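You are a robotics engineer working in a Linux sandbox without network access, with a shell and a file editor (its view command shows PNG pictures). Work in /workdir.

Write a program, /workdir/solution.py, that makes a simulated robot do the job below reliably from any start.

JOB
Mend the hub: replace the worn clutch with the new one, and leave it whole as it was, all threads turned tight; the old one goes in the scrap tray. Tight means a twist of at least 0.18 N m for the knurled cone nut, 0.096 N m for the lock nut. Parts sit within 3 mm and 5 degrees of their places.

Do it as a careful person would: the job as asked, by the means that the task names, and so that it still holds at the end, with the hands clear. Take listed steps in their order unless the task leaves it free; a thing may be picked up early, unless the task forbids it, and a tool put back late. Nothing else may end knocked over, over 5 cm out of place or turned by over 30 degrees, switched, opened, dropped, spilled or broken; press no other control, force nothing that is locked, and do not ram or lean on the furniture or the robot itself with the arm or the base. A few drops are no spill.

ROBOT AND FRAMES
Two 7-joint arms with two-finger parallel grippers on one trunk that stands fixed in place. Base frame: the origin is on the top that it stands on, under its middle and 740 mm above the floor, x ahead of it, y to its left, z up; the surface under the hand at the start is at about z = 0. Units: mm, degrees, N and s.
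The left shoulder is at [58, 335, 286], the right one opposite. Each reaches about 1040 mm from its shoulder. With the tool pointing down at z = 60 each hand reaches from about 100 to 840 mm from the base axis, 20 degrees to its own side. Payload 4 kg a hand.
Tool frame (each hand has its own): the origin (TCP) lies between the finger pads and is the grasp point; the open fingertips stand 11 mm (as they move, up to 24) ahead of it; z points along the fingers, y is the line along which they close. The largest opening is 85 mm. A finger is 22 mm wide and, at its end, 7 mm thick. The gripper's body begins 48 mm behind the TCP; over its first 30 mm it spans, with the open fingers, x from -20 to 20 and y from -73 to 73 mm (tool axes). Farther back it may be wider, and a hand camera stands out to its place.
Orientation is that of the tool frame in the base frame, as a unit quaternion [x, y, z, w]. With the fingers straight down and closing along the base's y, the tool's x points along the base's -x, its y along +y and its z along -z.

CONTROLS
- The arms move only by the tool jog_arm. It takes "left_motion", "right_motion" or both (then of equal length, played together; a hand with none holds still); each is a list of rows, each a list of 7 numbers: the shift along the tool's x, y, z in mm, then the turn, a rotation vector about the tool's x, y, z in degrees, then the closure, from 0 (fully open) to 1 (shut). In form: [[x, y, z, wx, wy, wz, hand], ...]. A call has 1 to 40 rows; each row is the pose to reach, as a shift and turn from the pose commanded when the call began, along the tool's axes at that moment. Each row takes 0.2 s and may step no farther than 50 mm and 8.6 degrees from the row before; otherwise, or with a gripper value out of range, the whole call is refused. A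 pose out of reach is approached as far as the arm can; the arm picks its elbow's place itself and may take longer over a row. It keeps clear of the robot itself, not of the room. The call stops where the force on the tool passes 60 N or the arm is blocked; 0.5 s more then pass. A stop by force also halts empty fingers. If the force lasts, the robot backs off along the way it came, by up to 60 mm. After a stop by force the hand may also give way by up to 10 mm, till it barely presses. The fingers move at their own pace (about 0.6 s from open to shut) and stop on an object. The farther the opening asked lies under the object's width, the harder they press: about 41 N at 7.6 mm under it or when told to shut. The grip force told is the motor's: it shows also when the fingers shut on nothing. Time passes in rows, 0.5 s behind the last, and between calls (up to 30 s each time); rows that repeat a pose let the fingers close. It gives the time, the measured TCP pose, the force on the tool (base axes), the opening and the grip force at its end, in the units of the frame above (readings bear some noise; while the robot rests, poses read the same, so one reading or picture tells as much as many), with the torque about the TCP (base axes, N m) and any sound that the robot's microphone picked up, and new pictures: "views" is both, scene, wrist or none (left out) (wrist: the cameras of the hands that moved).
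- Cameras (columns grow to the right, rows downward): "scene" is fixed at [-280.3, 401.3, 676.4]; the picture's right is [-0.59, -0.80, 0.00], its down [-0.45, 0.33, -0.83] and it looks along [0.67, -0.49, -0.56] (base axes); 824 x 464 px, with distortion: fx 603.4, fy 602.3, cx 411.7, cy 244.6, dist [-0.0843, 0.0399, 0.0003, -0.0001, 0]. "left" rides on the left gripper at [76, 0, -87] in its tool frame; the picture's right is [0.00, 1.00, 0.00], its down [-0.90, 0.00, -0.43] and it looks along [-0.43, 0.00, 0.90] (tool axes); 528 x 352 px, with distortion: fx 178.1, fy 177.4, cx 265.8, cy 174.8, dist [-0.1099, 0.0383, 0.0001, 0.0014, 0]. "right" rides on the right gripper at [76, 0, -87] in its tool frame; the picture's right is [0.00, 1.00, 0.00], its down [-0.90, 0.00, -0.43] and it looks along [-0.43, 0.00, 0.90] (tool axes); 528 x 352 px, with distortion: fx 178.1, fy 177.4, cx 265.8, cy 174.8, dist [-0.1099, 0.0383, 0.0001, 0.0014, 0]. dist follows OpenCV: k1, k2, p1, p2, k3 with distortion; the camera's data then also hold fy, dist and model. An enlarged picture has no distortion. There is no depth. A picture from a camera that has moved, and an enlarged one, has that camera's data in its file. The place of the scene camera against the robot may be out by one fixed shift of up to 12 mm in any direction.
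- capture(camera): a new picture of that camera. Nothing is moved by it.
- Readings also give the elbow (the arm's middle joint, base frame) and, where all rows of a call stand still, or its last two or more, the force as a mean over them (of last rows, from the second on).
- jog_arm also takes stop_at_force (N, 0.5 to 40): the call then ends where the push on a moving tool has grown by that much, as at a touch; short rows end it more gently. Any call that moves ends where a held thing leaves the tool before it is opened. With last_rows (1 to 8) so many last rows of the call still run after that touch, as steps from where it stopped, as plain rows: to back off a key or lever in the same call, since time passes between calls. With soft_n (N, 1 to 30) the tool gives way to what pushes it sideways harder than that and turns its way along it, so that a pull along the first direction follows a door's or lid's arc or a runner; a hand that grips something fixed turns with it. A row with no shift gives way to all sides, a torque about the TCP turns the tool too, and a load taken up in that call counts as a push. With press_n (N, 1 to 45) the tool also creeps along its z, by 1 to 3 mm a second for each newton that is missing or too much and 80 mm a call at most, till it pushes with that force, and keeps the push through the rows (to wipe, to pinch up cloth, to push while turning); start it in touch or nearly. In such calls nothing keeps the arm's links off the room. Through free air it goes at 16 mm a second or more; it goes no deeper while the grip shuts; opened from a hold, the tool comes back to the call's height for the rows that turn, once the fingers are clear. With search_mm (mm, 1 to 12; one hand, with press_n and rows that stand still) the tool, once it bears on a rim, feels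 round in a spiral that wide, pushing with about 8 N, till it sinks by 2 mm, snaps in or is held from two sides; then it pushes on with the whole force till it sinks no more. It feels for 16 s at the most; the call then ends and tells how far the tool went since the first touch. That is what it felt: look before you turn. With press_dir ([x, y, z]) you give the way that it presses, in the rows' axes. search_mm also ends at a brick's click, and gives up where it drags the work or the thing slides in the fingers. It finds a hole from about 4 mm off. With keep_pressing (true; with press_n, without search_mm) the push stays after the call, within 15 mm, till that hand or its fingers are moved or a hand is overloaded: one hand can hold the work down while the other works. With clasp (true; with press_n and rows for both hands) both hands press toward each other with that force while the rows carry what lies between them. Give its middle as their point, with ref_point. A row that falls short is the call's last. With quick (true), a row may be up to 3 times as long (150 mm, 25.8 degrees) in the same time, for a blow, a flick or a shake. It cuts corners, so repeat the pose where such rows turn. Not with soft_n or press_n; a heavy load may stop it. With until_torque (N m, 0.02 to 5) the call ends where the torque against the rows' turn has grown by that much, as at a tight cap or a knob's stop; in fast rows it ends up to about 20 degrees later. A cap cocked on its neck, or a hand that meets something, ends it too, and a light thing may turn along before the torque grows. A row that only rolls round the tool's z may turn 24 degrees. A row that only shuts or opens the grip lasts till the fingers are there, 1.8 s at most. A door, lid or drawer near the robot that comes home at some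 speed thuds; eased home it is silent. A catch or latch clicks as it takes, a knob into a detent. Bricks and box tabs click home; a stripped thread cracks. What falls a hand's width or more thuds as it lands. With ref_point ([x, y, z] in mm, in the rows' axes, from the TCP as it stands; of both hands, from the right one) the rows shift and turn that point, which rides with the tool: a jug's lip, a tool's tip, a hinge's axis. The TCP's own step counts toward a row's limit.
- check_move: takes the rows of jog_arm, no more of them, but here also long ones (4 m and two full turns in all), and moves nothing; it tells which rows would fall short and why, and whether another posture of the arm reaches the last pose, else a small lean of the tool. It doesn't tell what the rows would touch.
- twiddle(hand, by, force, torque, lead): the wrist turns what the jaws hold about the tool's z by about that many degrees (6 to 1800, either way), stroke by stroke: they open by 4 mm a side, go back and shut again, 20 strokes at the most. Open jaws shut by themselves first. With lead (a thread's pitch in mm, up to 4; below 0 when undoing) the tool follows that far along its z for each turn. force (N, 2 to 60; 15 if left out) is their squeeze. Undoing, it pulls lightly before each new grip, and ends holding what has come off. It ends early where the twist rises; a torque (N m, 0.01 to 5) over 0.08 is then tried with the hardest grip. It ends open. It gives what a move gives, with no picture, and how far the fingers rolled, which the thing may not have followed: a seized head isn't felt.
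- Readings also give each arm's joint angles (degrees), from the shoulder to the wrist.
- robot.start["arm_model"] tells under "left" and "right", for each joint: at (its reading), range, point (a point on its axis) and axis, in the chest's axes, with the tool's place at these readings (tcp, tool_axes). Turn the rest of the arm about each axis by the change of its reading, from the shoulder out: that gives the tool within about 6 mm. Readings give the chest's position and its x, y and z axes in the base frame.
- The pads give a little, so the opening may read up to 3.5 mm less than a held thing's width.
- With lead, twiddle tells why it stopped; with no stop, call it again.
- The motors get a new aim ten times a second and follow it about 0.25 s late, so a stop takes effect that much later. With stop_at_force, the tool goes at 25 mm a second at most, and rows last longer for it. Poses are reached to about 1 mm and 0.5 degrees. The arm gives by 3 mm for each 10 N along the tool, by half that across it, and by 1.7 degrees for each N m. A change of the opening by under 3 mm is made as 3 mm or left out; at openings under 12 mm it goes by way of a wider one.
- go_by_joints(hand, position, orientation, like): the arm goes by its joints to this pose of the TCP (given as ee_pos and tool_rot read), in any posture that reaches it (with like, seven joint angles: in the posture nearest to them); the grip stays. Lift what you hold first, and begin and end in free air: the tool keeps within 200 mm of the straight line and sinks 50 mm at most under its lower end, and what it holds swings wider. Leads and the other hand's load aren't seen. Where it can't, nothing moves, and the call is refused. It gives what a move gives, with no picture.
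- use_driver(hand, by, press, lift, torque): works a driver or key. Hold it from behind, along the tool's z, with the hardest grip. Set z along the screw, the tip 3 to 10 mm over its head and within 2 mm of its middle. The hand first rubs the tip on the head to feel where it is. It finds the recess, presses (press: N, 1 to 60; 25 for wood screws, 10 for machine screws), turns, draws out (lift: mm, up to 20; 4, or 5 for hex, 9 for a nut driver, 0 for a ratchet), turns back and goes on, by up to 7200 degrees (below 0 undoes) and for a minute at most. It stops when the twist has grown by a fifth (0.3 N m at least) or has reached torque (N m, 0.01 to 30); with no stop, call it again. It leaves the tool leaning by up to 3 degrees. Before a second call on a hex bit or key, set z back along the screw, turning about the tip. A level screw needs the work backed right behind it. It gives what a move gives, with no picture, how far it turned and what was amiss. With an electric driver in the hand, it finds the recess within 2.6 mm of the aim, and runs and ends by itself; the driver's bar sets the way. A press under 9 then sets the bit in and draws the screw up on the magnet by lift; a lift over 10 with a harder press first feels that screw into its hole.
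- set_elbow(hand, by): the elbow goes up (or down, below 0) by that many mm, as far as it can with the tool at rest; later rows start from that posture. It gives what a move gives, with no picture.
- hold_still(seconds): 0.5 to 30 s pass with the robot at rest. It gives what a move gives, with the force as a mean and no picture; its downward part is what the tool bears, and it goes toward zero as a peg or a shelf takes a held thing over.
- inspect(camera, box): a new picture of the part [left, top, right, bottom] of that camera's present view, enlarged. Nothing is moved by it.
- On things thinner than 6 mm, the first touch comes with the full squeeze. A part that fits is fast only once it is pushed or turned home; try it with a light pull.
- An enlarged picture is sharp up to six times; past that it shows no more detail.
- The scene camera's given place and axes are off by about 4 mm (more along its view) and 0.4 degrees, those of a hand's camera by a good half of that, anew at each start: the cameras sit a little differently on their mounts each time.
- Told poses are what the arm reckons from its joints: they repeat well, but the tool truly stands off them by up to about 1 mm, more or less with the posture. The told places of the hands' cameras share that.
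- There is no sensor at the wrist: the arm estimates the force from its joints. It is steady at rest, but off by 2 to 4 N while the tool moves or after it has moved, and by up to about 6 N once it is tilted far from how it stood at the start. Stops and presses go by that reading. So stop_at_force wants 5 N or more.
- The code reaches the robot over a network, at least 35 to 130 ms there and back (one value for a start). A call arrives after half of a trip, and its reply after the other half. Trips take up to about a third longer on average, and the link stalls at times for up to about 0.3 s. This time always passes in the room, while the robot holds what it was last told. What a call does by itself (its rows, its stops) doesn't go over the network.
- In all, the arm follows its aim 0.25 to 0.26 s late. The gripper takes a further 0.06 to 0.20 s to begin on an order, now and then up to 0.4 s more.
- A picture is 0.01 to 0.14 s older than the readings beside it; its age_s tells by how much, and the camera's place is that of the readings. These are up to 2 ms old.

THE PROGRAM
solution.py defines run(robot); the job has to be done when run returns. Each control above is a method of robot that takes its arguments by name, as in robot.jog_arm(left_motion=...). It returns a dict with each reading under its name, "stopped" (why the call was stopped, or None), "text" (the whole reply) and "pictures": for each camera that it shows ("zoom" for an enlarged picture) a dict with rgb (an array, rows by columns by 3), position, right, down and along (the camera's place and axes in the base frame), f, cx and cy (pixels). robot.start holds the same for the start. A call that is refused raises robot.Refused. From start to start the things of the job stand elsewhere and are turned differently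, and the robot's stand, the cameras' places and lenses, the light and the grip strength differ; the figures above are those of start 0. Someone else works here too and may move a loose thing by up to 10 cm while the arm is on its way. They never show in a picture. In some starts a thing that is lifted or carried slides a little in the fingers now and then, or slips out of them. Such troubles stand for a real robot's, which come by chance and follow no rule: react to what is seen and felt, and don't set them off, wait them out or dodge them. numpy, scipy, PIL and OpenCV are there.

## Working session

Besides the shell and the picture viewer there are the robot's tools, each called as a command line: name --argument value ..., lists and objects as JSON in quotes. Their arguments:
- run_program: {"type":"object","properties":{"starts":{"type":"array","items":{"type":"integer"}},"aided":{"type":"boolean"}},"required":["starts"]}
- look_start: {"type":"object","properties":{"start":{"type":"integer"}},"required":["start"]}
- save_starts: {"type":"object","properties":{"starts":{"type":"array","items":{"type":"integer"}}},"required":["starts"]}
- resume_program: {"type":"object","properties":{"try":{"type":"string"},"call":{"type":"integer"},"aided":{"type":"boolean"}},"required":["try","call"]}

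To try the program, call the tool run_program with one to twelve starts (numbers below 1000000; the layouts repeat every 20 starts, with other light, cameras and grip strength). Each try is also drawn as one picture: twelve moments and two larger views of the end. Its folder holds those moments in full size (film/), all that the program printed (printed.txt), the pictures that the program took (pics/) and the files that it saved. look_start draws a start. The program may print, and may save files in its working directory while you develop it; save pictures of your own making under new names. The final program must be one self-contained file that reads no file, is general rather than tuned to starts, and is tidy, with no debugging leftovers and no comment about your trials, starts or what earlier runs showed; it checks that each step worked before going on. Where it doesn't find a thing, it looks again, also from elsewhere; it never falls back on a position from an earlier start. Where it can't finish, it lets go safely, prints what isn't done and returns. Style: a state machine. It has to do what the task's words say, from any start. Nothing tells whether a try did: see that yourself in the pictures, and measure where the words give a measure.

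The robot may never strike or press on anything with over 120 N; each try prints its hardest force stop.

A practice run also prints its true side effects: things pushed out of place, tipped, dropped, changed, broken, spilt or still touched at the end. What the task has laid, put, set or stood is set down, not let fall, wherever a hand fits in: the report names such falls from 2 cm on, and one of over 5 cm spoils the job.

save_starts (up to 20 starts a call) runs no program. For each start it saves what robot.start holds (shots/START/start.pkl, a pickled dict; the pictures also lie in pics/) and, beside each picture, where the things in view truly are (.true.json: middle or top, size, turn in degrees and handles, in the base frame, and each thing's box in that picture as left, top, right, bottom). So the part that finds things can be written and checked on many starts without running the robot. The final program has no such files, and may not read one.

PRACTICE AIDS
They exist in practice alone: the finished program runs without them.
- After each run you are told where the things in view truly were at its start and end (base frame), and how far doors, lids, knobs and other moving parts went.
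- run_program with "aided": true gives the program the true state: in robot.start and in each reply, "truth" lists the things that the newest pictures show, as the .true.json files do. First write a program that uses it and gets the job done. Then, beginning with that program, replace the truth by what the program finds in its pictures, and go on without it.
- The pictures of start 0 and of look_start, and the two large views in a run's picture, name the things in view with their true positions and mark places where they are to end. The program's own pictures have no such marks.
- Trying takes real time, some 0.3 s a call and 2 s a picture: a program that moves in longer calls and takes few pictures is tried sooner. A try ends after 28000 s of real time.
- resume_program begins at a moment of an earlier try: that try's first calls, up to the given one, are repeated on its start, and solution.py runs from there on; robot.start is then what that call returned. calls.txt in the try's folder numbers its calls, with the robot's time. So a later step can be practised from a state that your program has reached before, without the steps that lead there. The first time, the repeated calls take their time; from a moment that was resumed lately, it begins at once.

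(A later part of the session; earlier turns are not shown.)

View /workdir/pics/scene_0.png

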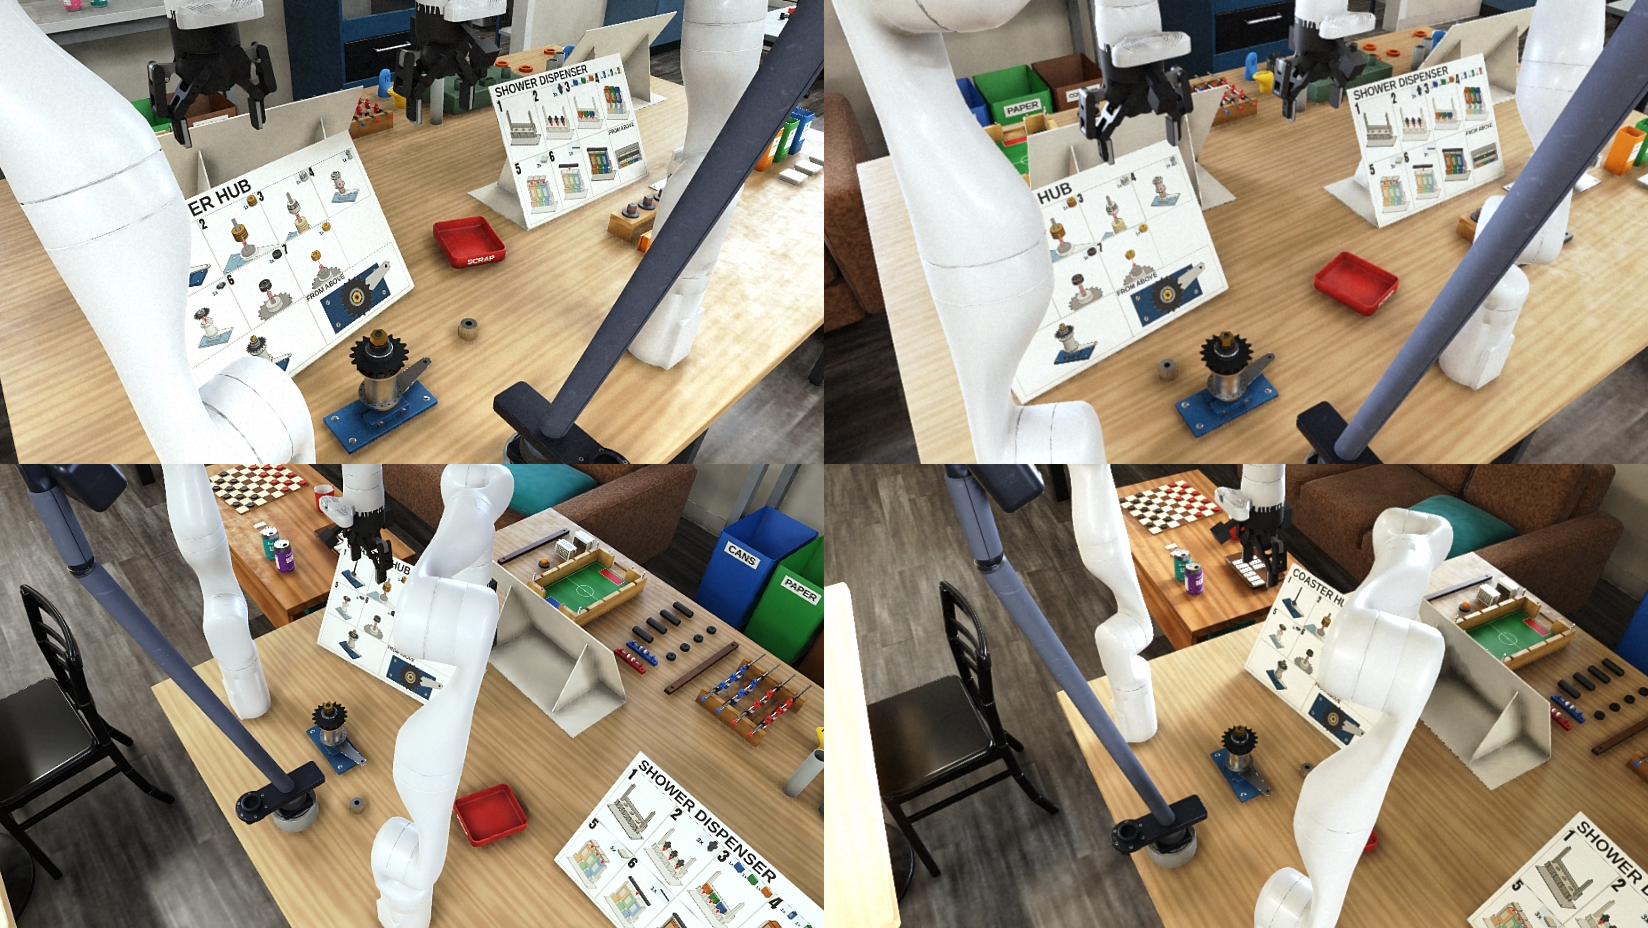

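View /workdir/pics/scene_4.png

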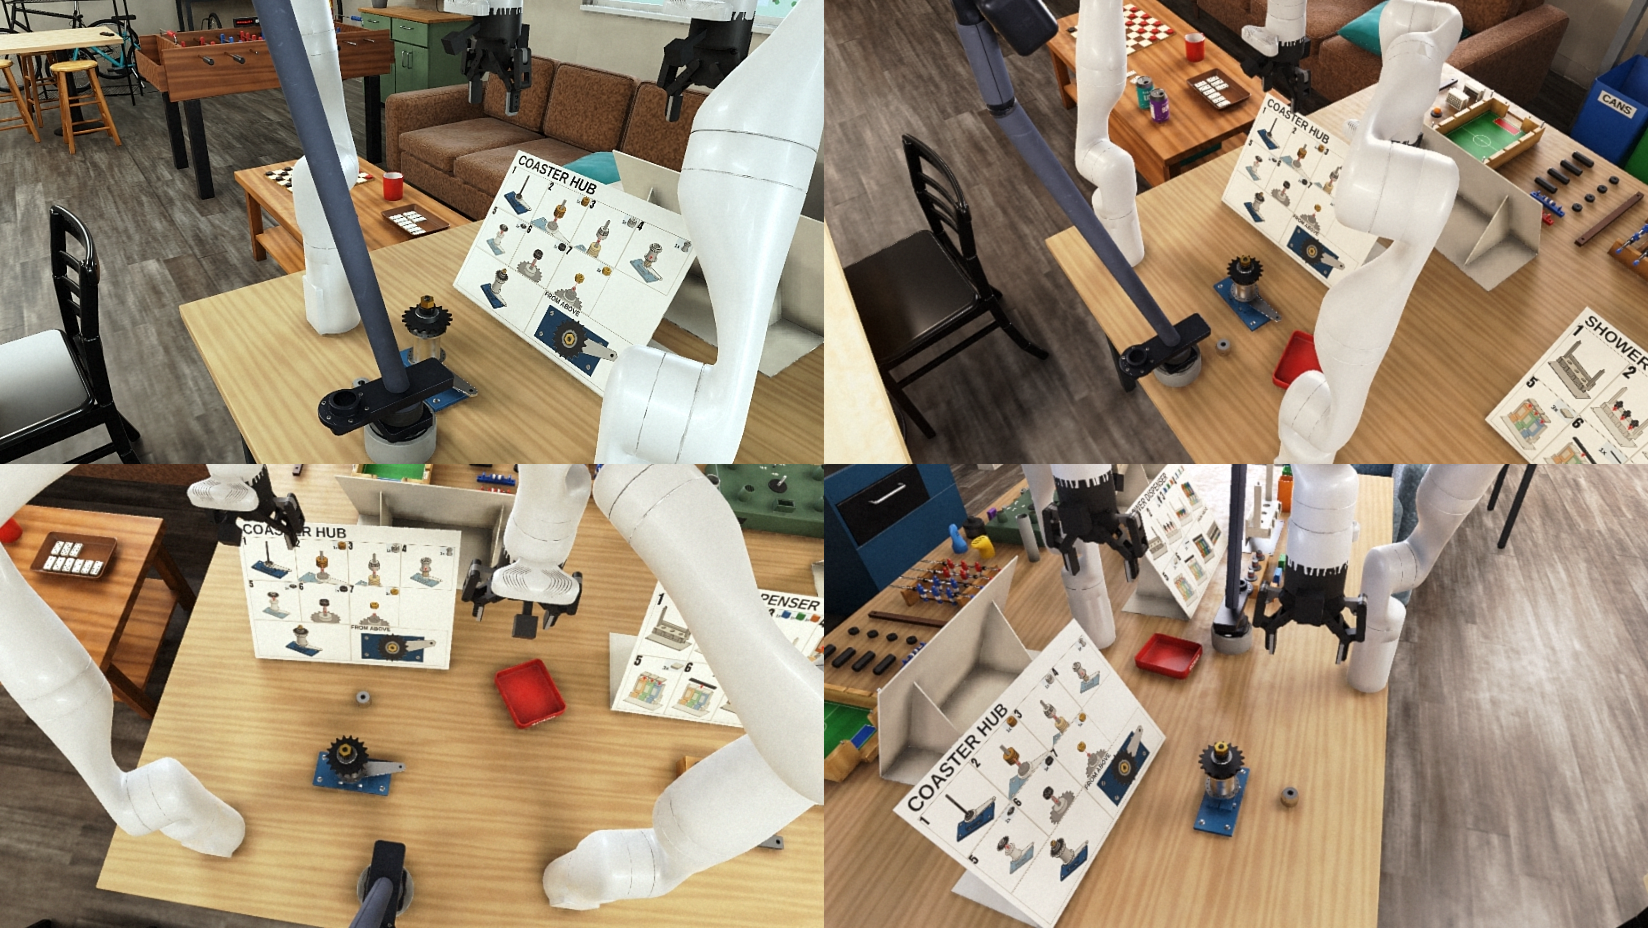

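View /workdir/pics/scene_8.png

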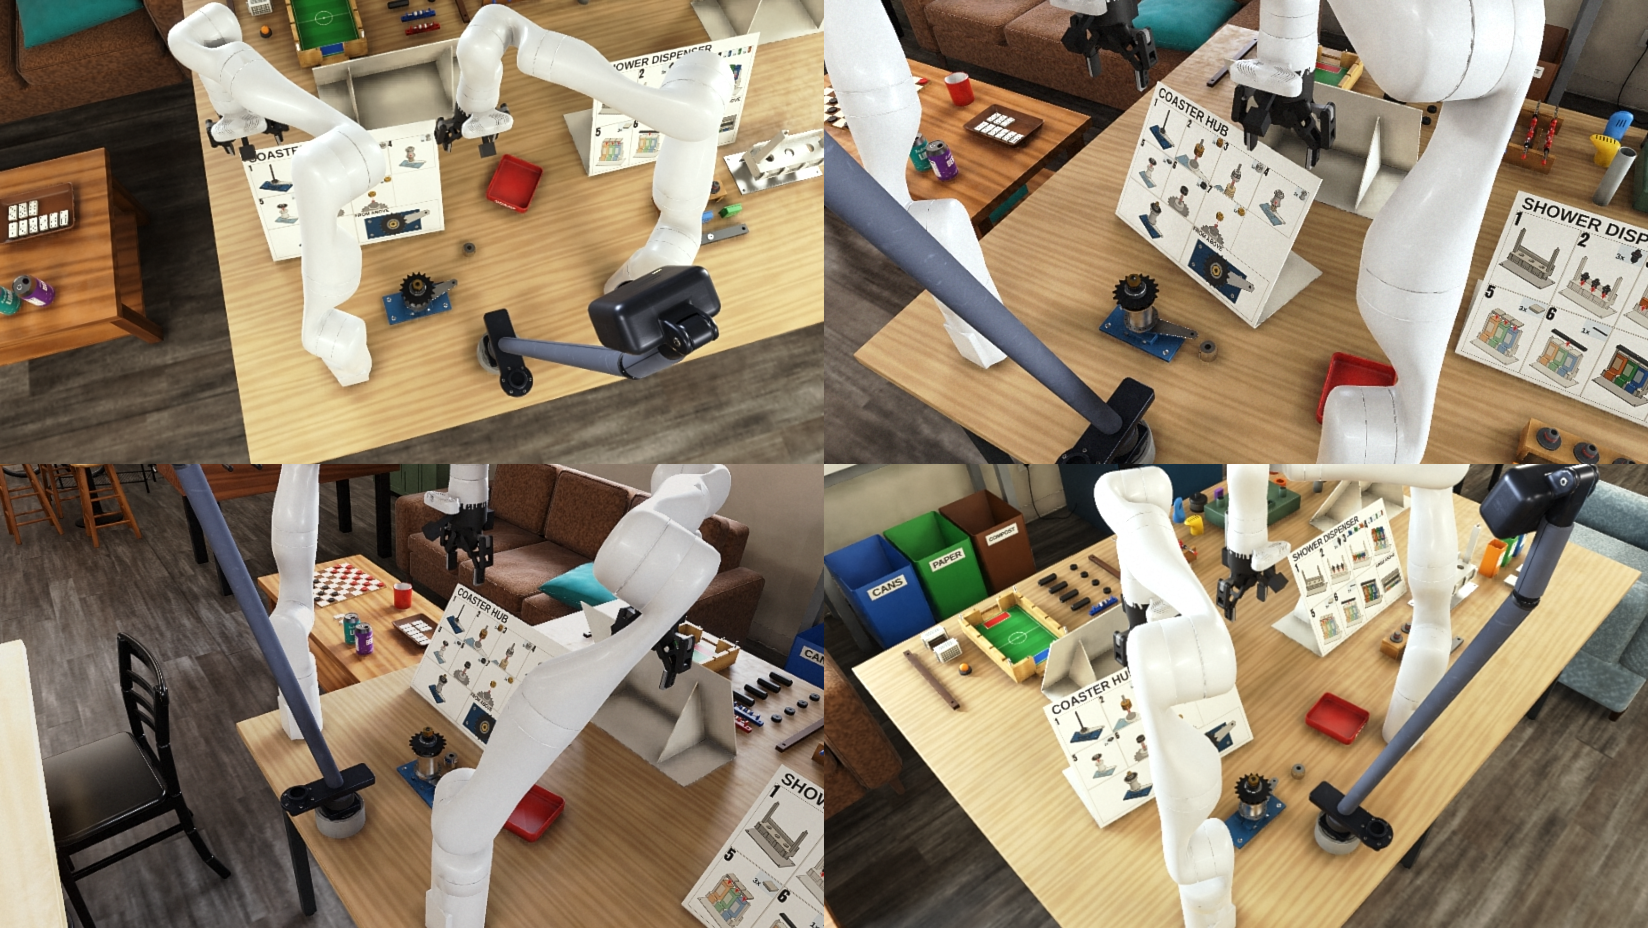

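View /workdir/pics/scene_12.png

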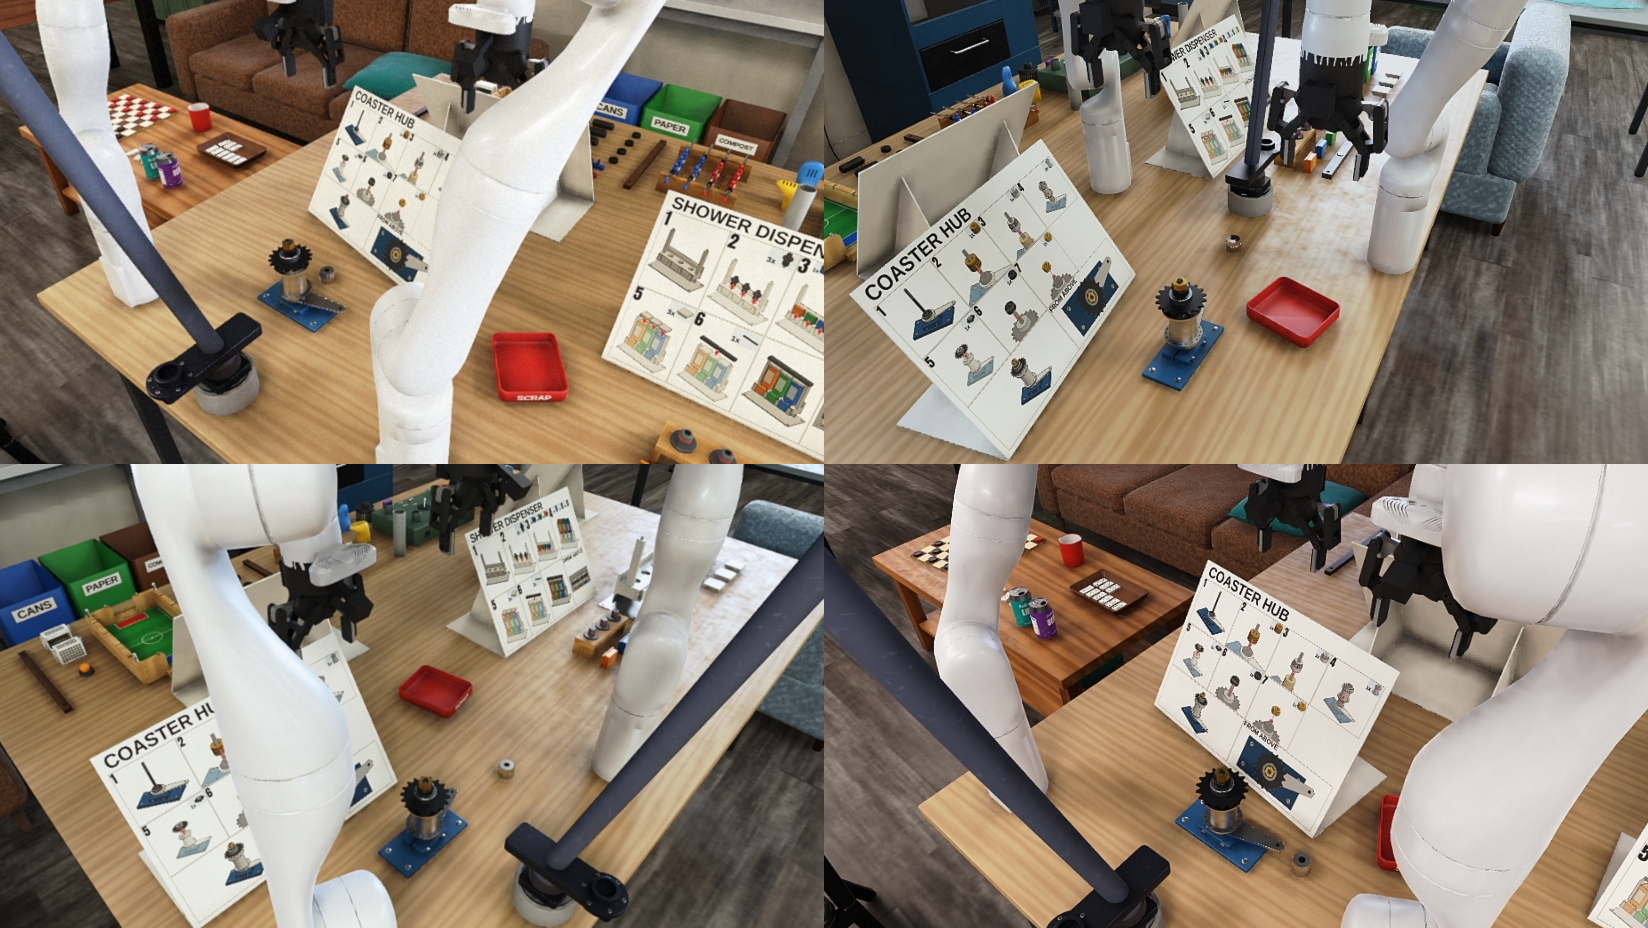

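View /workdir/pics/scene_16.png

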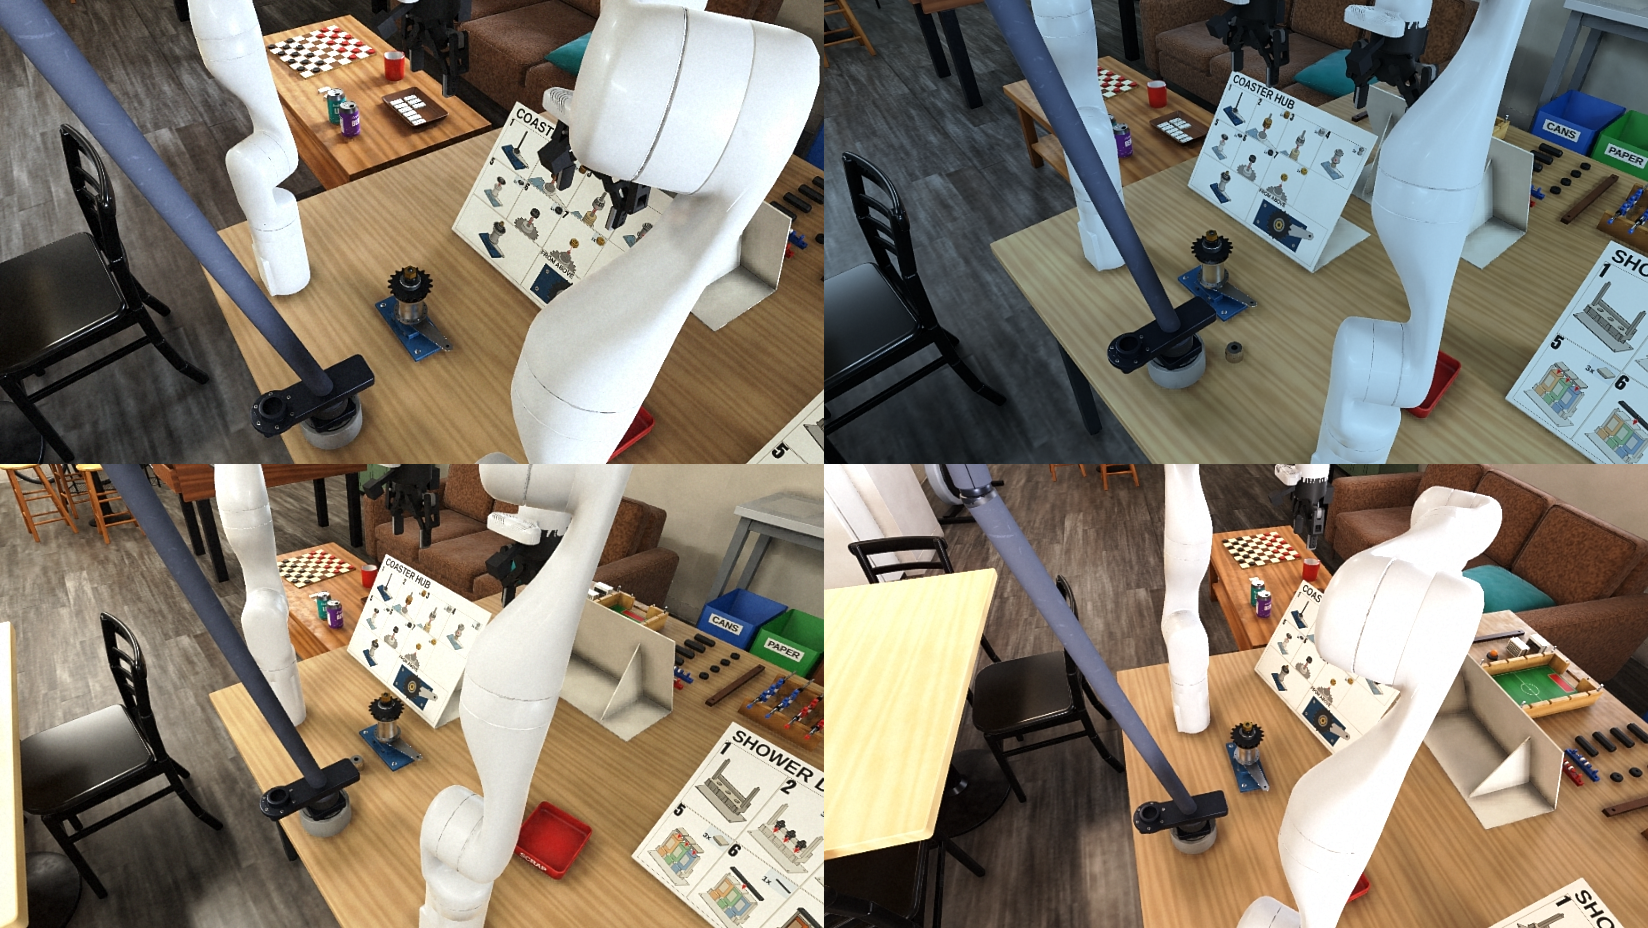

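```bash
cd /workdir; cat > solution.py <<'EOF'
def run(robot):
    r = robot.inspect(camera="scene", box=[235, 55, 465, 210])
    print(r["text"]); print({k:(v if k!='rgb' else v.shape) for k,v in r["pictures"]["zoom"].items()})
    for b in ([240,75,355,135],[350,75,465,135],[240,120,355,200],[345,120,460,205],[300,260,420,340],[340,215,385,250]):
        r = robot.inspect(camera="scene", box=b)
        print({k:(v if k!='rgb' else v.shape) for k,v in r["pictures"]["zoom"].items()})
    print(r.get("truth"))
    print([a for a in dir(robot) if not a.startswith('_')])
EOF
```

```text
(no output)
```

run_program --starts '[6]' --aided true

```text
start 6: the program ran to its end; ended at 1 s after 7 calls; force stops 0; side effects: none; picture: runs/002_start6/film.png
truly, at the start (base frame, mm): clutch middle [368.0, 107.0, 12.0], turned 12.0 degrees; hub shell middle [210.0, 100.0, 74.0], turned -90.0 degrees; sprocket driver middle [210.0, 100.0, 112.0], turned -90.0 degrees; knurled cone nut middle [210.0, 100.0, 134.0], turned -90.0 degrees; lock nut middle [210.0, 100.0, 145.0], turned -90.0 degrees; scrap tray top [430.0, -234.0, 4.0], turned -61.0 degrees; hub leaflet middle [547.0, 157.0, 133.0], turned -86.0 degrees; scrap tray middle [430.0, -234.0, 14.0], turned -61.0 degrees
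truly, at the end (base frame, mm): clutch middle [368.0, 107.0, 12.0], turned 12.0 degrees; hub shell middle [210.0, 100.0, 74.0], turned -90.0 degrees; sprocket driver middle [210.0, 100.0, 112.0], turned -90.0 degrees; knurled cone nut middle [210.0, 100.0, 134.0], turned -90.0 degrees; lock nut middle [210.0, 100.0, 145.0], turned -90.0 degrees; scrap tray top [430.0, -234.0, 4.0], turned -61.0 degrees; hub leaflet middle [547.0, 157.0, 133.0], turned -86.0 degrees; scrap tray middle [430.0, -234.0, 14.0], turned -61.0 degrees
long': array([ 0.3851,  0.0548, -0.9212]), 'f': 3722.4, 'cx': 1222.8, 'cy': 1221.4, 'age_s': 0.021, 'rgb': (460, 824, 3)}
{'position': array([ -69.3,  -57.9, 1017. ]), 'right': array([ 0.1409, -0.99  ,  0.    ]), 'down': array([-0.9121, -0.1298, -0.389 ]), 'along': array([ 0.3851,  0.0548, -0.9212]), 'f': 3771.0, 'cx': 442.0, 'cy': 1229.9, 'age_s': 0.021, 'rgb': (460, 824, 3)}
{'position': array([ -69.3,  -57.9, 1017. ]), 'right': array([ 0.1409, -0.99  ,  0.    ]), 'down': array([-0.9121, -0.1298, -0.389 ]), 'along': array([ 0.3851,  0.0548, -0.9212]), 'f': 2992.7, 'cx': 1061.8, 'cy': 712.1, 'age_s': 0.045, 'rgb': (460, 824, 3)}
{'position': array([ -69.3,  -57.9, 1017. ]), 'right': array([ 0.1409, -0.99  ,  0.    ]), 'down': array([-0.9121, -0.1298, -0.389 ]), 'along': array([ 0.3851,  0.0548, -0.9212]), 'f': 2846.5, 'cx': 461.6, 'cy': 672.5, 'age_s': 0.015, 'rgb': (460, 824, 3)}
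{'position': array([ -69.3,  -57.9, 1017. ]), 'right': array([ 0.1409, -0.99  ,  0.    ]), 'down': array([-0.9121, -0.1298, -0.389 ]), 'along': array([ 0.3851,  0.0548, -0.9212]), 'f': 3025.7, 'cx': 708.4, 'cy': -88.0, 'age_s': 0.028, 'rgb': (460, 824, 3)}
{'position': array([ -69.3,  -57.9, 1017. ]), 'right': array([ 0.1409, -0.99  ,  0.    ]), 'down': array([-0.9121, -0.1298, -0.389 ]), 'along': array([ 0.3851,  0.0548, -0.9212]), 'f': 6949.9, 'cx': 1056.2, 'cy': 388.6, 'age_s': 0.028, 'rgb': (460, 824, 3)}
[{'name': 'clutch', 'centre': [368.0, 107.0, 12.0], 'size': [33.0, 31.0, 24.0], 'yaw': 12.0, 'tilt': 0, 'foot_top_z': [0.0, 24.0]}, {'name': 'hub shell', 'centre': [210.0, 100.0, 74.0], 'size': [61.0, 61.0, 74.0], 'yaw': -90.0, 'tilt': 0, 'foot_top_z': [37.0, 111.0]}, {'name': 'sprocket driver', 'centre': [210.0, 100.0, 112.0], 'size': [76.0, 76.0, 32.0], 'yaw': -90.0, 'tilt': 0, 'foot_top_z': [96.0, 128.0]}, {'name': 'knurled cone nut', 'centre': [210.0, 100.0, 134.0], 'size': [26.0, 25.0, 12.0], 'yaw': -90.0, 'tilt': 0, 'foot_top_z': [128.0, 140.0]}, {'name': 'lock nut', 'centre': [210.0, 100.0, 145.0], 'size': [19.0, 22.0, 10.0], 'yaw': -90.0, 'tilt': 0, 'foot_top_z': [140.0, 150.0]}, {'name': 'scrap tray', 'top': [430.0, -234.0, 4.0], 'size': [104.0, 124.0], 'yaw': -61.0}, {'name': 'hub leaflet', 'centre': [547.0, 157.0, 133.0], 'size': [420.0, 193.0, 265.0], 'yaw': -86.0, 'tilt': 0, 'foot_top_z': [0.0, 265.0]}, {'name': 'scrap tray', 'centre': [430.0, -234.0, 14.0], 'size': [110.0, 130.0, 28.0], 'yaw': -61.0, 'tilt': 0, 'foot_top_z': [0.0, 28.0]}]
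['Refused', 'start']
```

```bash
cd /workdir; ls -R runs | head -50; cat runs/002_start6/calls.txt; python3 -c "
from PIL import Image
import glob
fs=sorted(glob.glob('runs/002_start6/pics/*zoom*.png'))
print(fs)
W=Image.new('RGB',(824*2,460*3))
for k,f in enumerate(fs[1:7]):
    W.paste(Image.open(f),((k%2)*824,(k//2)*460))
W.save('pics/a.png')
"
```

```text
runs:
002_start6

runs/002_start6:
calls.txt
film
film.png
pics
printed.txt
solution.py

runs/002_start6/film:
00_0s.png
01_0s.png
02_0s.png
03_0s.png
04_0s.png
05_0s.png
06_1s.png
07_1s.png
08_1s.png
09_1s.png
10_1s.png
11_1s.png

runs/002_start6/pics:
000_left.json
000_left.png
000_right.json
000_right.png
000_scene.json
000_scene.png
001_zoom.json
001_zoom.png
002_zoom.json
002_zoom.png
003_zoom.json
003_zoom.png
004_zoom.json
004_zoom.png
005_zoom.json
005_zoom.png
006_zoom.json
006_zoom.png
007_zoom.json
007_zoom.png
1 0.1 s inspect
2 0.2 s inspect
3 0.3 s inspect
4 0.3 s inspect
5 0.4 s inspect
6 0.5 s inspect
7 0.6 s inspect
['runs/002_start6/pics/001_zoom.png', 'runs/002_start6/pics/002_zoom.png', 'runs/002_start6/pics/003_zoom.png', 'runs/002_start6/pics/004_zoom.png', 'runs/002_start6/pics/005_zoom.png', 'runs/002_start6/pics/006_zoom.png', 'runs/002_start6/pics/007_zoom.png']
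```

View /workdir/pics/a.png

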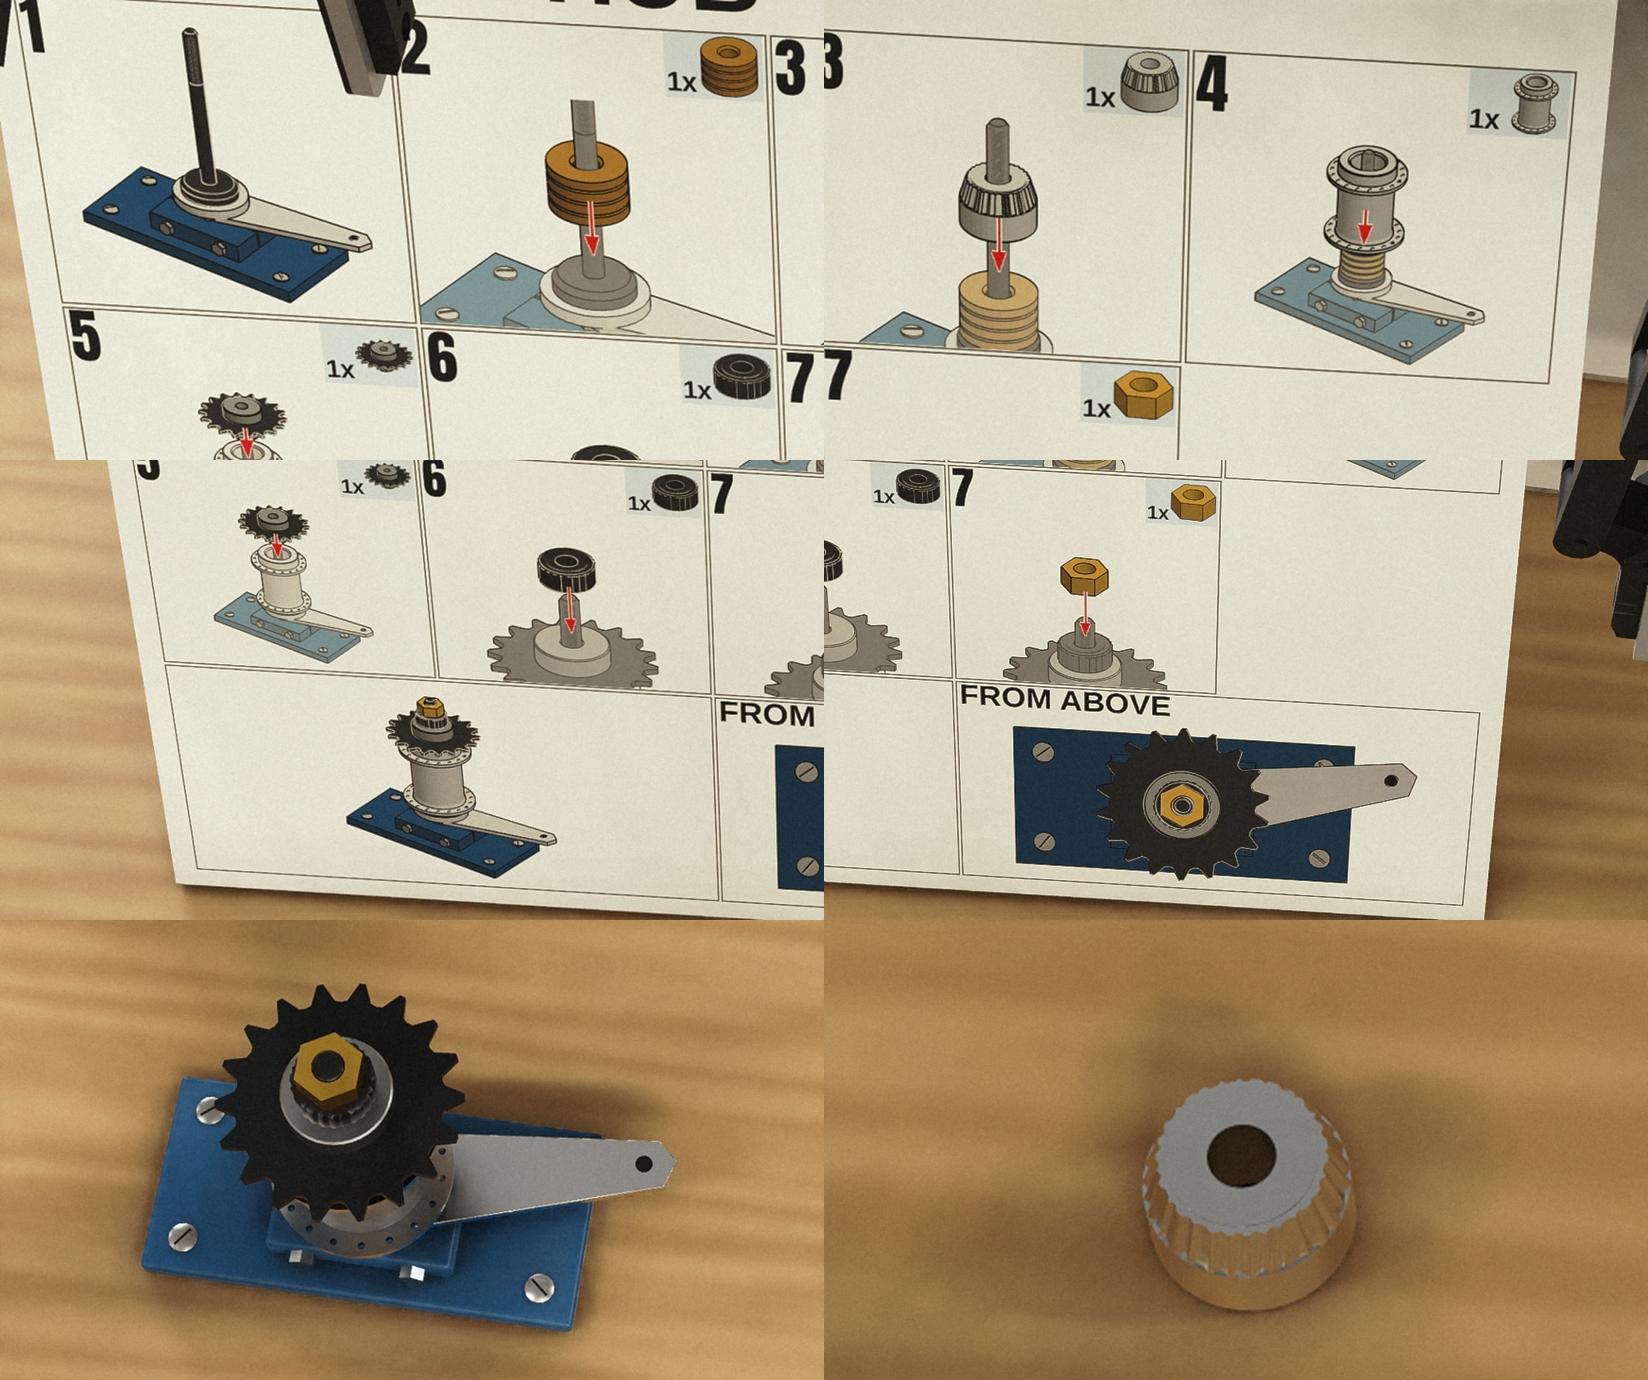

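```bash
mkdir -p /workdir/dev; cd /workdir
cat > dev/lib.py <<'EOF'
import numpy as np, cv2, pickle
from scipy.spatial.transform import Rotation as Rot
np.set_printoptions(precision=2, suppress=True, linewidth=160)

def down(yaw, tilt=0.0):
    c, s = np.cos(np.radians(yaw)), np.sin(np.radians(yaw))
    R = np.array([[c, s, 0], [s, -c, 0], [0, 0, -1.0]])
    return R @ Rot.from_euler('y', tilt, degrees=True).as_matrix()

def project(pic, P):
    d = np.atleast_2d(np.asarray(P, float)) - pic['position']
    z = d @ pic['along']; x = d @ pic['right'] / z; y = d @ pic['down'] / z
    if pic.get('dist') is not None:
        k1, k2, p1, p2, k3 = pic['dist']; r2 = x*x + y*y
        g = 1 + k1*r2 + k2*r2*r2 + k3*r2**3
        x, y = x*g + 2*p1*x*y + p2*(r2 + 2*x*x), y*g + p1*(r2 + 2*y*y) + 2*p2*x*y
    return np.stack([pic['f']*x + pic['cx'], pic.get('fy', pic['f'])*y + pic['cy']], -1)

class Hand:
    def __init__(s, robot, name):
        s.robot, s.name, s.r = robot, name, robot.start
        s.grip = 0.0 if s.width > 84 else 1.0
        s.lens = {k: v for k, v in dict(f=178.1, fy=177.4, cx=265.8, cy=174.8, dist=[-0.1099, 0.0383, 0.0001, 0.0014, 0]).items()}
    @property
    def p(s): return np.array(s.r[s.name + '_ee_pos'])
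    @property
    def R(s): return Rot.from_quat(s.r[s.name + '_tool_rot']).as_matrix()
    @property
    def width(s): return s.r[s.name + '_width']
    def note(s, tag):
        r, n = s.r, s.name
        ex = [l for l in r['text'].split('\n') if not l.startswith(('left_', 'right_', 'chest', 't:'))]
        yaw = np.degrees(np.arctan2(s.R[1, 0], s.R[0, 0]))
        print(f"{tag}: t={r['t']} p={r[n+'_ee_pos']} yaw={yaw:.1f} z={s.R[:,2]} F={r[n+'_force']} T={r[n+'_torque']} w={r[n+'_width']} g={r[n+'_grip_force']} q={r[n+'_joint angles']}", r['stopped'] or '', ' | '.join(ex)[:400])
    def jog(s, rows, tag='jog', **kw):
        s.r = s.robot.jog_arm(**{s.name + '_motion': [[float(v) for v in r] for r in rows]}, **kw)
        s.grip = rows[-1][6]
        if tag: s.note(tag)
        return s.r
    def move(s, p=None, R=None, grip=None, step=35, turn=8, hold=0, tag='move', **kw):
        p = s.p if p is None else np.asarray(p, float); R = s.R if R is None else R
        g = s.grip if grip is None else grip
        d = s.R.T @ (p - s.p); w = Rot.from_matrix(s.R.T @ R).as_rotvec(degrees=True)
        n = max(1, int(np.ceil(max(np.linalg.norm(d)/step, np.linalg.norm(w)/turn))))
        rows = [[*(d*(i+1)/n), *(w*(i+1)/n), g] for i in range(n)]
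        return s.jog(rows + rows[-1:]*hold, tag, **kw)
    def fingers(s, g, tag='fingers'):
        return s.jog([[0, 0, 0, 0, 0, 0, g]]*2, tag)
    def opening(s, w): return s.fingers(float(np.clip(1 - w/85, 0, 1)))
    def cam(s):
        R = s.R
        return dict(s.lens, position=s.p + R @ [76, 0, -87], right=R @ [0, 1, 0], down=R @ [-.9027, 0, -.4303], along=R @ [-.4303, 0, .9027])
    def zoom(s, P, half):
        c = s.cam(); u = project(c, P)[0]
        h = half*c['f']/np.dot(np.asarray(P) - c['position'], c['along'])
        box = [max(0, u[0]-1.5*h), max(0, u[1]-h), min(528, u[0]+1.5*h), min(352, u[1]+h)]
        return s.robot.inspect(camera=s.name, box=[int(round(b)) for b in box])['pictures']['zoom']
    def twiddle(s, **kw):
        s.r = s.robot.twiddle(hand=s.name, **kw); s.note(f'twiddle {kw}'); s.grip = float(np.clip(1 - s.width/85, 0, 1)); return s.r
    def joints(s, p, R, **kw):
        s.r = s.robot.go_by_joints(hand=s.name, position=[float(v) for v in p], orientation=[float(v) for v in Rot.from_matrix(R).as_quat()], **kw); s.note('joints'); return s.r

def truth(robot, cam='scene', names=None):
    r = robot.capture(camera=cam)
    for t in r.get('truth', []):
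        if 'leaflet' not in t['name'] and 'tray' not in t['name'] and (names is None or t['name'] in names): print('     T', t)
    return r
EOF
cat > dev/mk.sh <<'EOF'
#!/bin/bash
cat /workdir/dev/lib.py "$1" > /workdir/solution.py
EOF
chmod +x dev/mk.sh
cat > dev/mont.py <<'EOF'
import sys,glob
from PIL import Image, ImageDraw
# mont.py out cols width files...
out,cols,w=sys.argv[1],int(sys.argv[2]),int(sys.argv[3]); fs=sys.argv[4:]
ims=[Image.open(f).convert('RGB') for f in fs]
ims=[i.resize((w,int(i.height*w/i.width)),Image.LANCZOS) for i in ims]
h=max(i.height for i in ims); rows=(len(ims)+cols-1)//cols
W=Image.new('RGB',(w*cols,h*rows))
for k,(i,f) in enumerate(zip(ims,fs)):
    ImageDraw.Draw(i).text((3,3),f.split('/')[-1],fill=(255,255,0)); W.paste(i,((k%cols)*w,(k//cols)*h))
W.save(out)
EOF
cat > dev/e1.py <<'EOF'
def run(robot):
    L = Hand(robot, 'left'); H = np.array([210, 100.0])
    L.move([*H, 300], down(180))
    L.move([*H, 200]); L.move([*H, 200])
    robot.capture(camera='left'); L.zoom([*H, 130], 45)
    L.opening(40)
    L.move([*H, 165]); L.move([*H, 165])
    robot.capture(camera='left'); L.zoom([*H, 140], 30)
    L.move([*H, 165], down(180)); L.move([*H, 165], down(180))
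    L.fingers(1.0); L.zoom([*H, 145], 30)
    L.opening(19); L.zoom([*H, 145], 30)
    L.opening(30); L.zoom([*H, 145], 30)
EOF
sed -i 's/L.move(\[\*H, 165\], down(180)); L.move(\[\*H, 165\], down(180))/L.move([*H, 180], down(180)); L.move([*H, 180], down(180))/' dev/e1.py
dev/mk.sh dev/e1.py
```

```text
(no output)
```

run_program --starts '[6]' --aided true

```text
start 6: the program ran to its end; ended at 14 s after 18 calls; force stops 0; side effects: none; picture: runs/003_start6/film.png
truly, at the start (base frame, mm): clutch middle [368.0, 107.0, 12.0], turned 12.0 degrees; hub shell middle [210.0, 100.0, 74.0], turned -90.0 degrees; sprocket driver middle [210.0, 100.0, 112.0], turned -90.0 degrees; knurled cone nut middle [210.0, 100.0, 134.0], turned -90.0 degrees; lock nut middle [210.0, 100.0, 145.0], turned -90.0 degrees; scrap tray top [430.0, -234.0, 4.0], turned -61.0 degrees; hub leaflet middle [547.0, 157.0, 133.0], turned -86.0 degrees; scrap tray middle [430.0, -234.0, 14.0], turned -61.0 degrees
truly, at the end (base frame, mm): clutch middle [368.0, 107.0, 12.0], turned 12.0 degrees; hub shell middle [210.0, 100.0, 74.0], turned -90.0 degrees; sprocket driver middle [210.0, 100.0, 112.0], turned -90.0 degrees; knurled cone nut middle [210.0, 100.0, 134.0], turned -90.0 degrees; lock nut middle [210.0, 100.0, 145.0], turned -90.0 degrees; scrap tray top [430.0, -234.0, 4.0], turned -61.0 degrees; hub leaflet middle [547.0, 157.0, 133.0], turned -86.0 degrees; scrap tray middle [430.0, -234.0, 14.0], turned -61.0 degrees
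 T=[-0.44, -0.27, -0.11] w=85.2 g=0.0 q=[-50.2, 5.4, -109.9, 109.8, 5.6, 72.2, 118.5]  left joints allow a turn about the tool's z of: [140.0, -300.0]
move: t=3.8 p=[210.2, 99.4, 200.5] yaw=-180.0 z=[-0.  0. -1.] F=[-2.4, 1.2, 0.1] T=[-0.33, -0.26, -0.02] w=85.2 g=0.0 q=[-64.1, -12.5, -107.2, 122.9, -14.7, 54.3, 145.2]  left joints allow a turn about the tool's z of: [40.0, -130.0]
move: t=4.5 p=[210.1, 100.5, 199.6] yaw=180.0 z=[ 0.  0. -1.] F=[-2.7, 0.7, 0.0] T=[-0.18, -0.29, 0.06] w=85.2 g=0.0 q=[-64.1, -12.3, -107.2, 123.3, -14.6, 54.0, 145.3]  left joints allow a turn about the tool's z of: [40.0, -130.0]
fingers: t=6.3 p=[210.1, 100.1, 199.9] yaw=180.0 z=[ 0.  0. -1.] F=[-2.7, 1.2, -0.1] T=[-0.28, -0.32, 0.05] w=39.6 g=0.0 q=[-64.1, -12.4, -107.2, 123.2, -14.7, 54.0, 145.3]  left joints allow a turn about the tool's z of: [40.0, -130.0]
move: t=7.1 p=[210.2, 99.9, 165.5] yaw=180.0 z=[ 0.  0. -1.] F=[-3.6, 1.4, 1.8] T=[-0.38, -0.52, -0.15] w=39.6 g=0.1 q=[-71.5, -17.4, -112.1, 127.0, -21.7, 48.4, 153.2]  left joints allow a turn about the tool's z of: [30.0, -120.0]
move: t=7.8 p=[209.8, 100.1, 164.0] yaw=180.0 z=[ 0.  0. -1.] F=[-4.0, 1.3, 2.0] T=[-0.33, -0.62, -0.1] w=39.6 g=0.0 q=[-71.6, -17.5, -112.3, 127.3, -21.9, 48.1, 153.5]  left joints allow a turn about the tool's z of: [30.0, -120.0]
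move: t=8.8 p=[209.7, 100.2, 180.4] yaw=179.9 z=[ 0.  0. -1.] F=[-4.5, 0.1, 0.6] T=[-0.11, -0.79, -0.13] w=39.6 g=0.0 q=[-68.0, -15.2, -109.6, 125.6, -18.6, 50.7, 149.9]  left joints allow a turn about the tool's z of: [30.0, -120.0]
move: t=9.6 p=[209.9, 100.2, 180.2] yaw=180.0 z=[ 0.  0. -1.] F=[-4.3, 0.3, 0.8] T=[-0.14, -0.77, -0.13] w=39.6 g=0.0 q=[-68.2, -15.3, -109.7, 125.5, -18.7, 50.8, 149.9]  left joints allow a turn about the tool's z of: [30.0, -120.0]
fingers: t=11.1 p=[209.9, 100.3, 180.1] yaw=180.0 z=[ 0.  0. -1.] F=[-4.3, 0.2, 1.0] T=[-0.1, -0.75, -0.14] w=0.0 g=26.4 q=[-68.2, -15.3, -109.7, 125.5, -18.7, 50.8, 149.9]  left joints allow a turn about the tool's z of: [30.0, -120.0]
fingers: t=12.6 p=[209.9, 100.3, 180.1] yaw=180.0 z=[ 0.  0. -1.] F=[-4.5, 0.3, 0.8] T=[-0.12, -0.8, -0.14] w=18.9 g=0.0 q=[-68.2, -15.3, -109.7, 125.5, -18.7, 50.8, 149.9]  left joints allow a turn about the tool's z of: [30.0, -120.0]
fingers: t=13.9 p=[209.9, 100.3, 180.1] yaw=180.0 z=[ 0.  0. -1.] F=[-4.3, 0.1, 0.7] T=[-0.1, -0.75, -0.14] w=29.9 g=0.1 q=[-68.2, -15.3, -109.7, 125.5, -18.7, 50.8, 149.9]  left joints allow a turn about the tool's z of: [30.0, -120.0]
```

```bash
cd /workdir; ls runs/003_start6/pics/*.png; python3 dev/mont.py pics/a.png 3 528 $(ls runs/003_start6/pics/*.png | tail -7) runs/003_start6/film/11*.png; cat runs/003_start6/pics/*zoom.json | head -c 900
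```

```text
runs/003_start6/pics/000_left.png
runs/003_start6/pics/000_right.png
runs/003_start6/pics/000_scene.png
runs/003_start6/pics/004_left.png
runs/003_start6/pics/005_zoom.png
runs/003_start6/pics/010_left.png
runs/003_start6/pics/011_zoom.png
runs/003_start6/pics/015_zoom.png
runs/003_start6/pics/018_zoom.png
runs/003_start6/pics/020_zoom.png
{"position": [134.0, 99.3, 287.4], "right": [0.001, 1.0, 0.0012], "down": [0.9029, -0.0015, 0.4298], "along": [0.4298, 0.0006, -0.9029], "f": 665.2, "cx": 267.6, "cy": 172.3, "age_s": 0.038}{"position": [133.8, 99.1, 251.4], "right": [0.0014, 1.0, 0.0015], "down": [0.9029, -0.0019, 0.4299], "along": [0.4299, 0.0008, -0.9029], "f": 755.7, "cx": 265.6, "cy": 53.0, "age_s": 0.035}{"position": [133.6, 99.4, 267.6], "right": [0.0016, 1.0, 0.0015], "down": [0.9029, -0.002, 0.4299], "along": [0.4299, 0.0006, -0.9029], "f": 820.0, "cx": 268.2, "cy": 83.3, "age_s": 0.028}{"position": [133.6, 99.4, 267.5], "right": [0.0016, 1.0, 0.0015], "down": [0.9029, -0.002, 0.43], "along": [0.43, 0.0006, -0.9029], "f": 820.0, "cx": 268.2, "cy": 83.3, "age_s": 0.034}{"position": [133.6, 99.4, 267.5], "right": [0.0016, 1.0, 0.0015], "down": [0.9029, -0.0021, 0.43], "along": [0.43, 0.0006, -0.9029], "f": 820.0, 
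```

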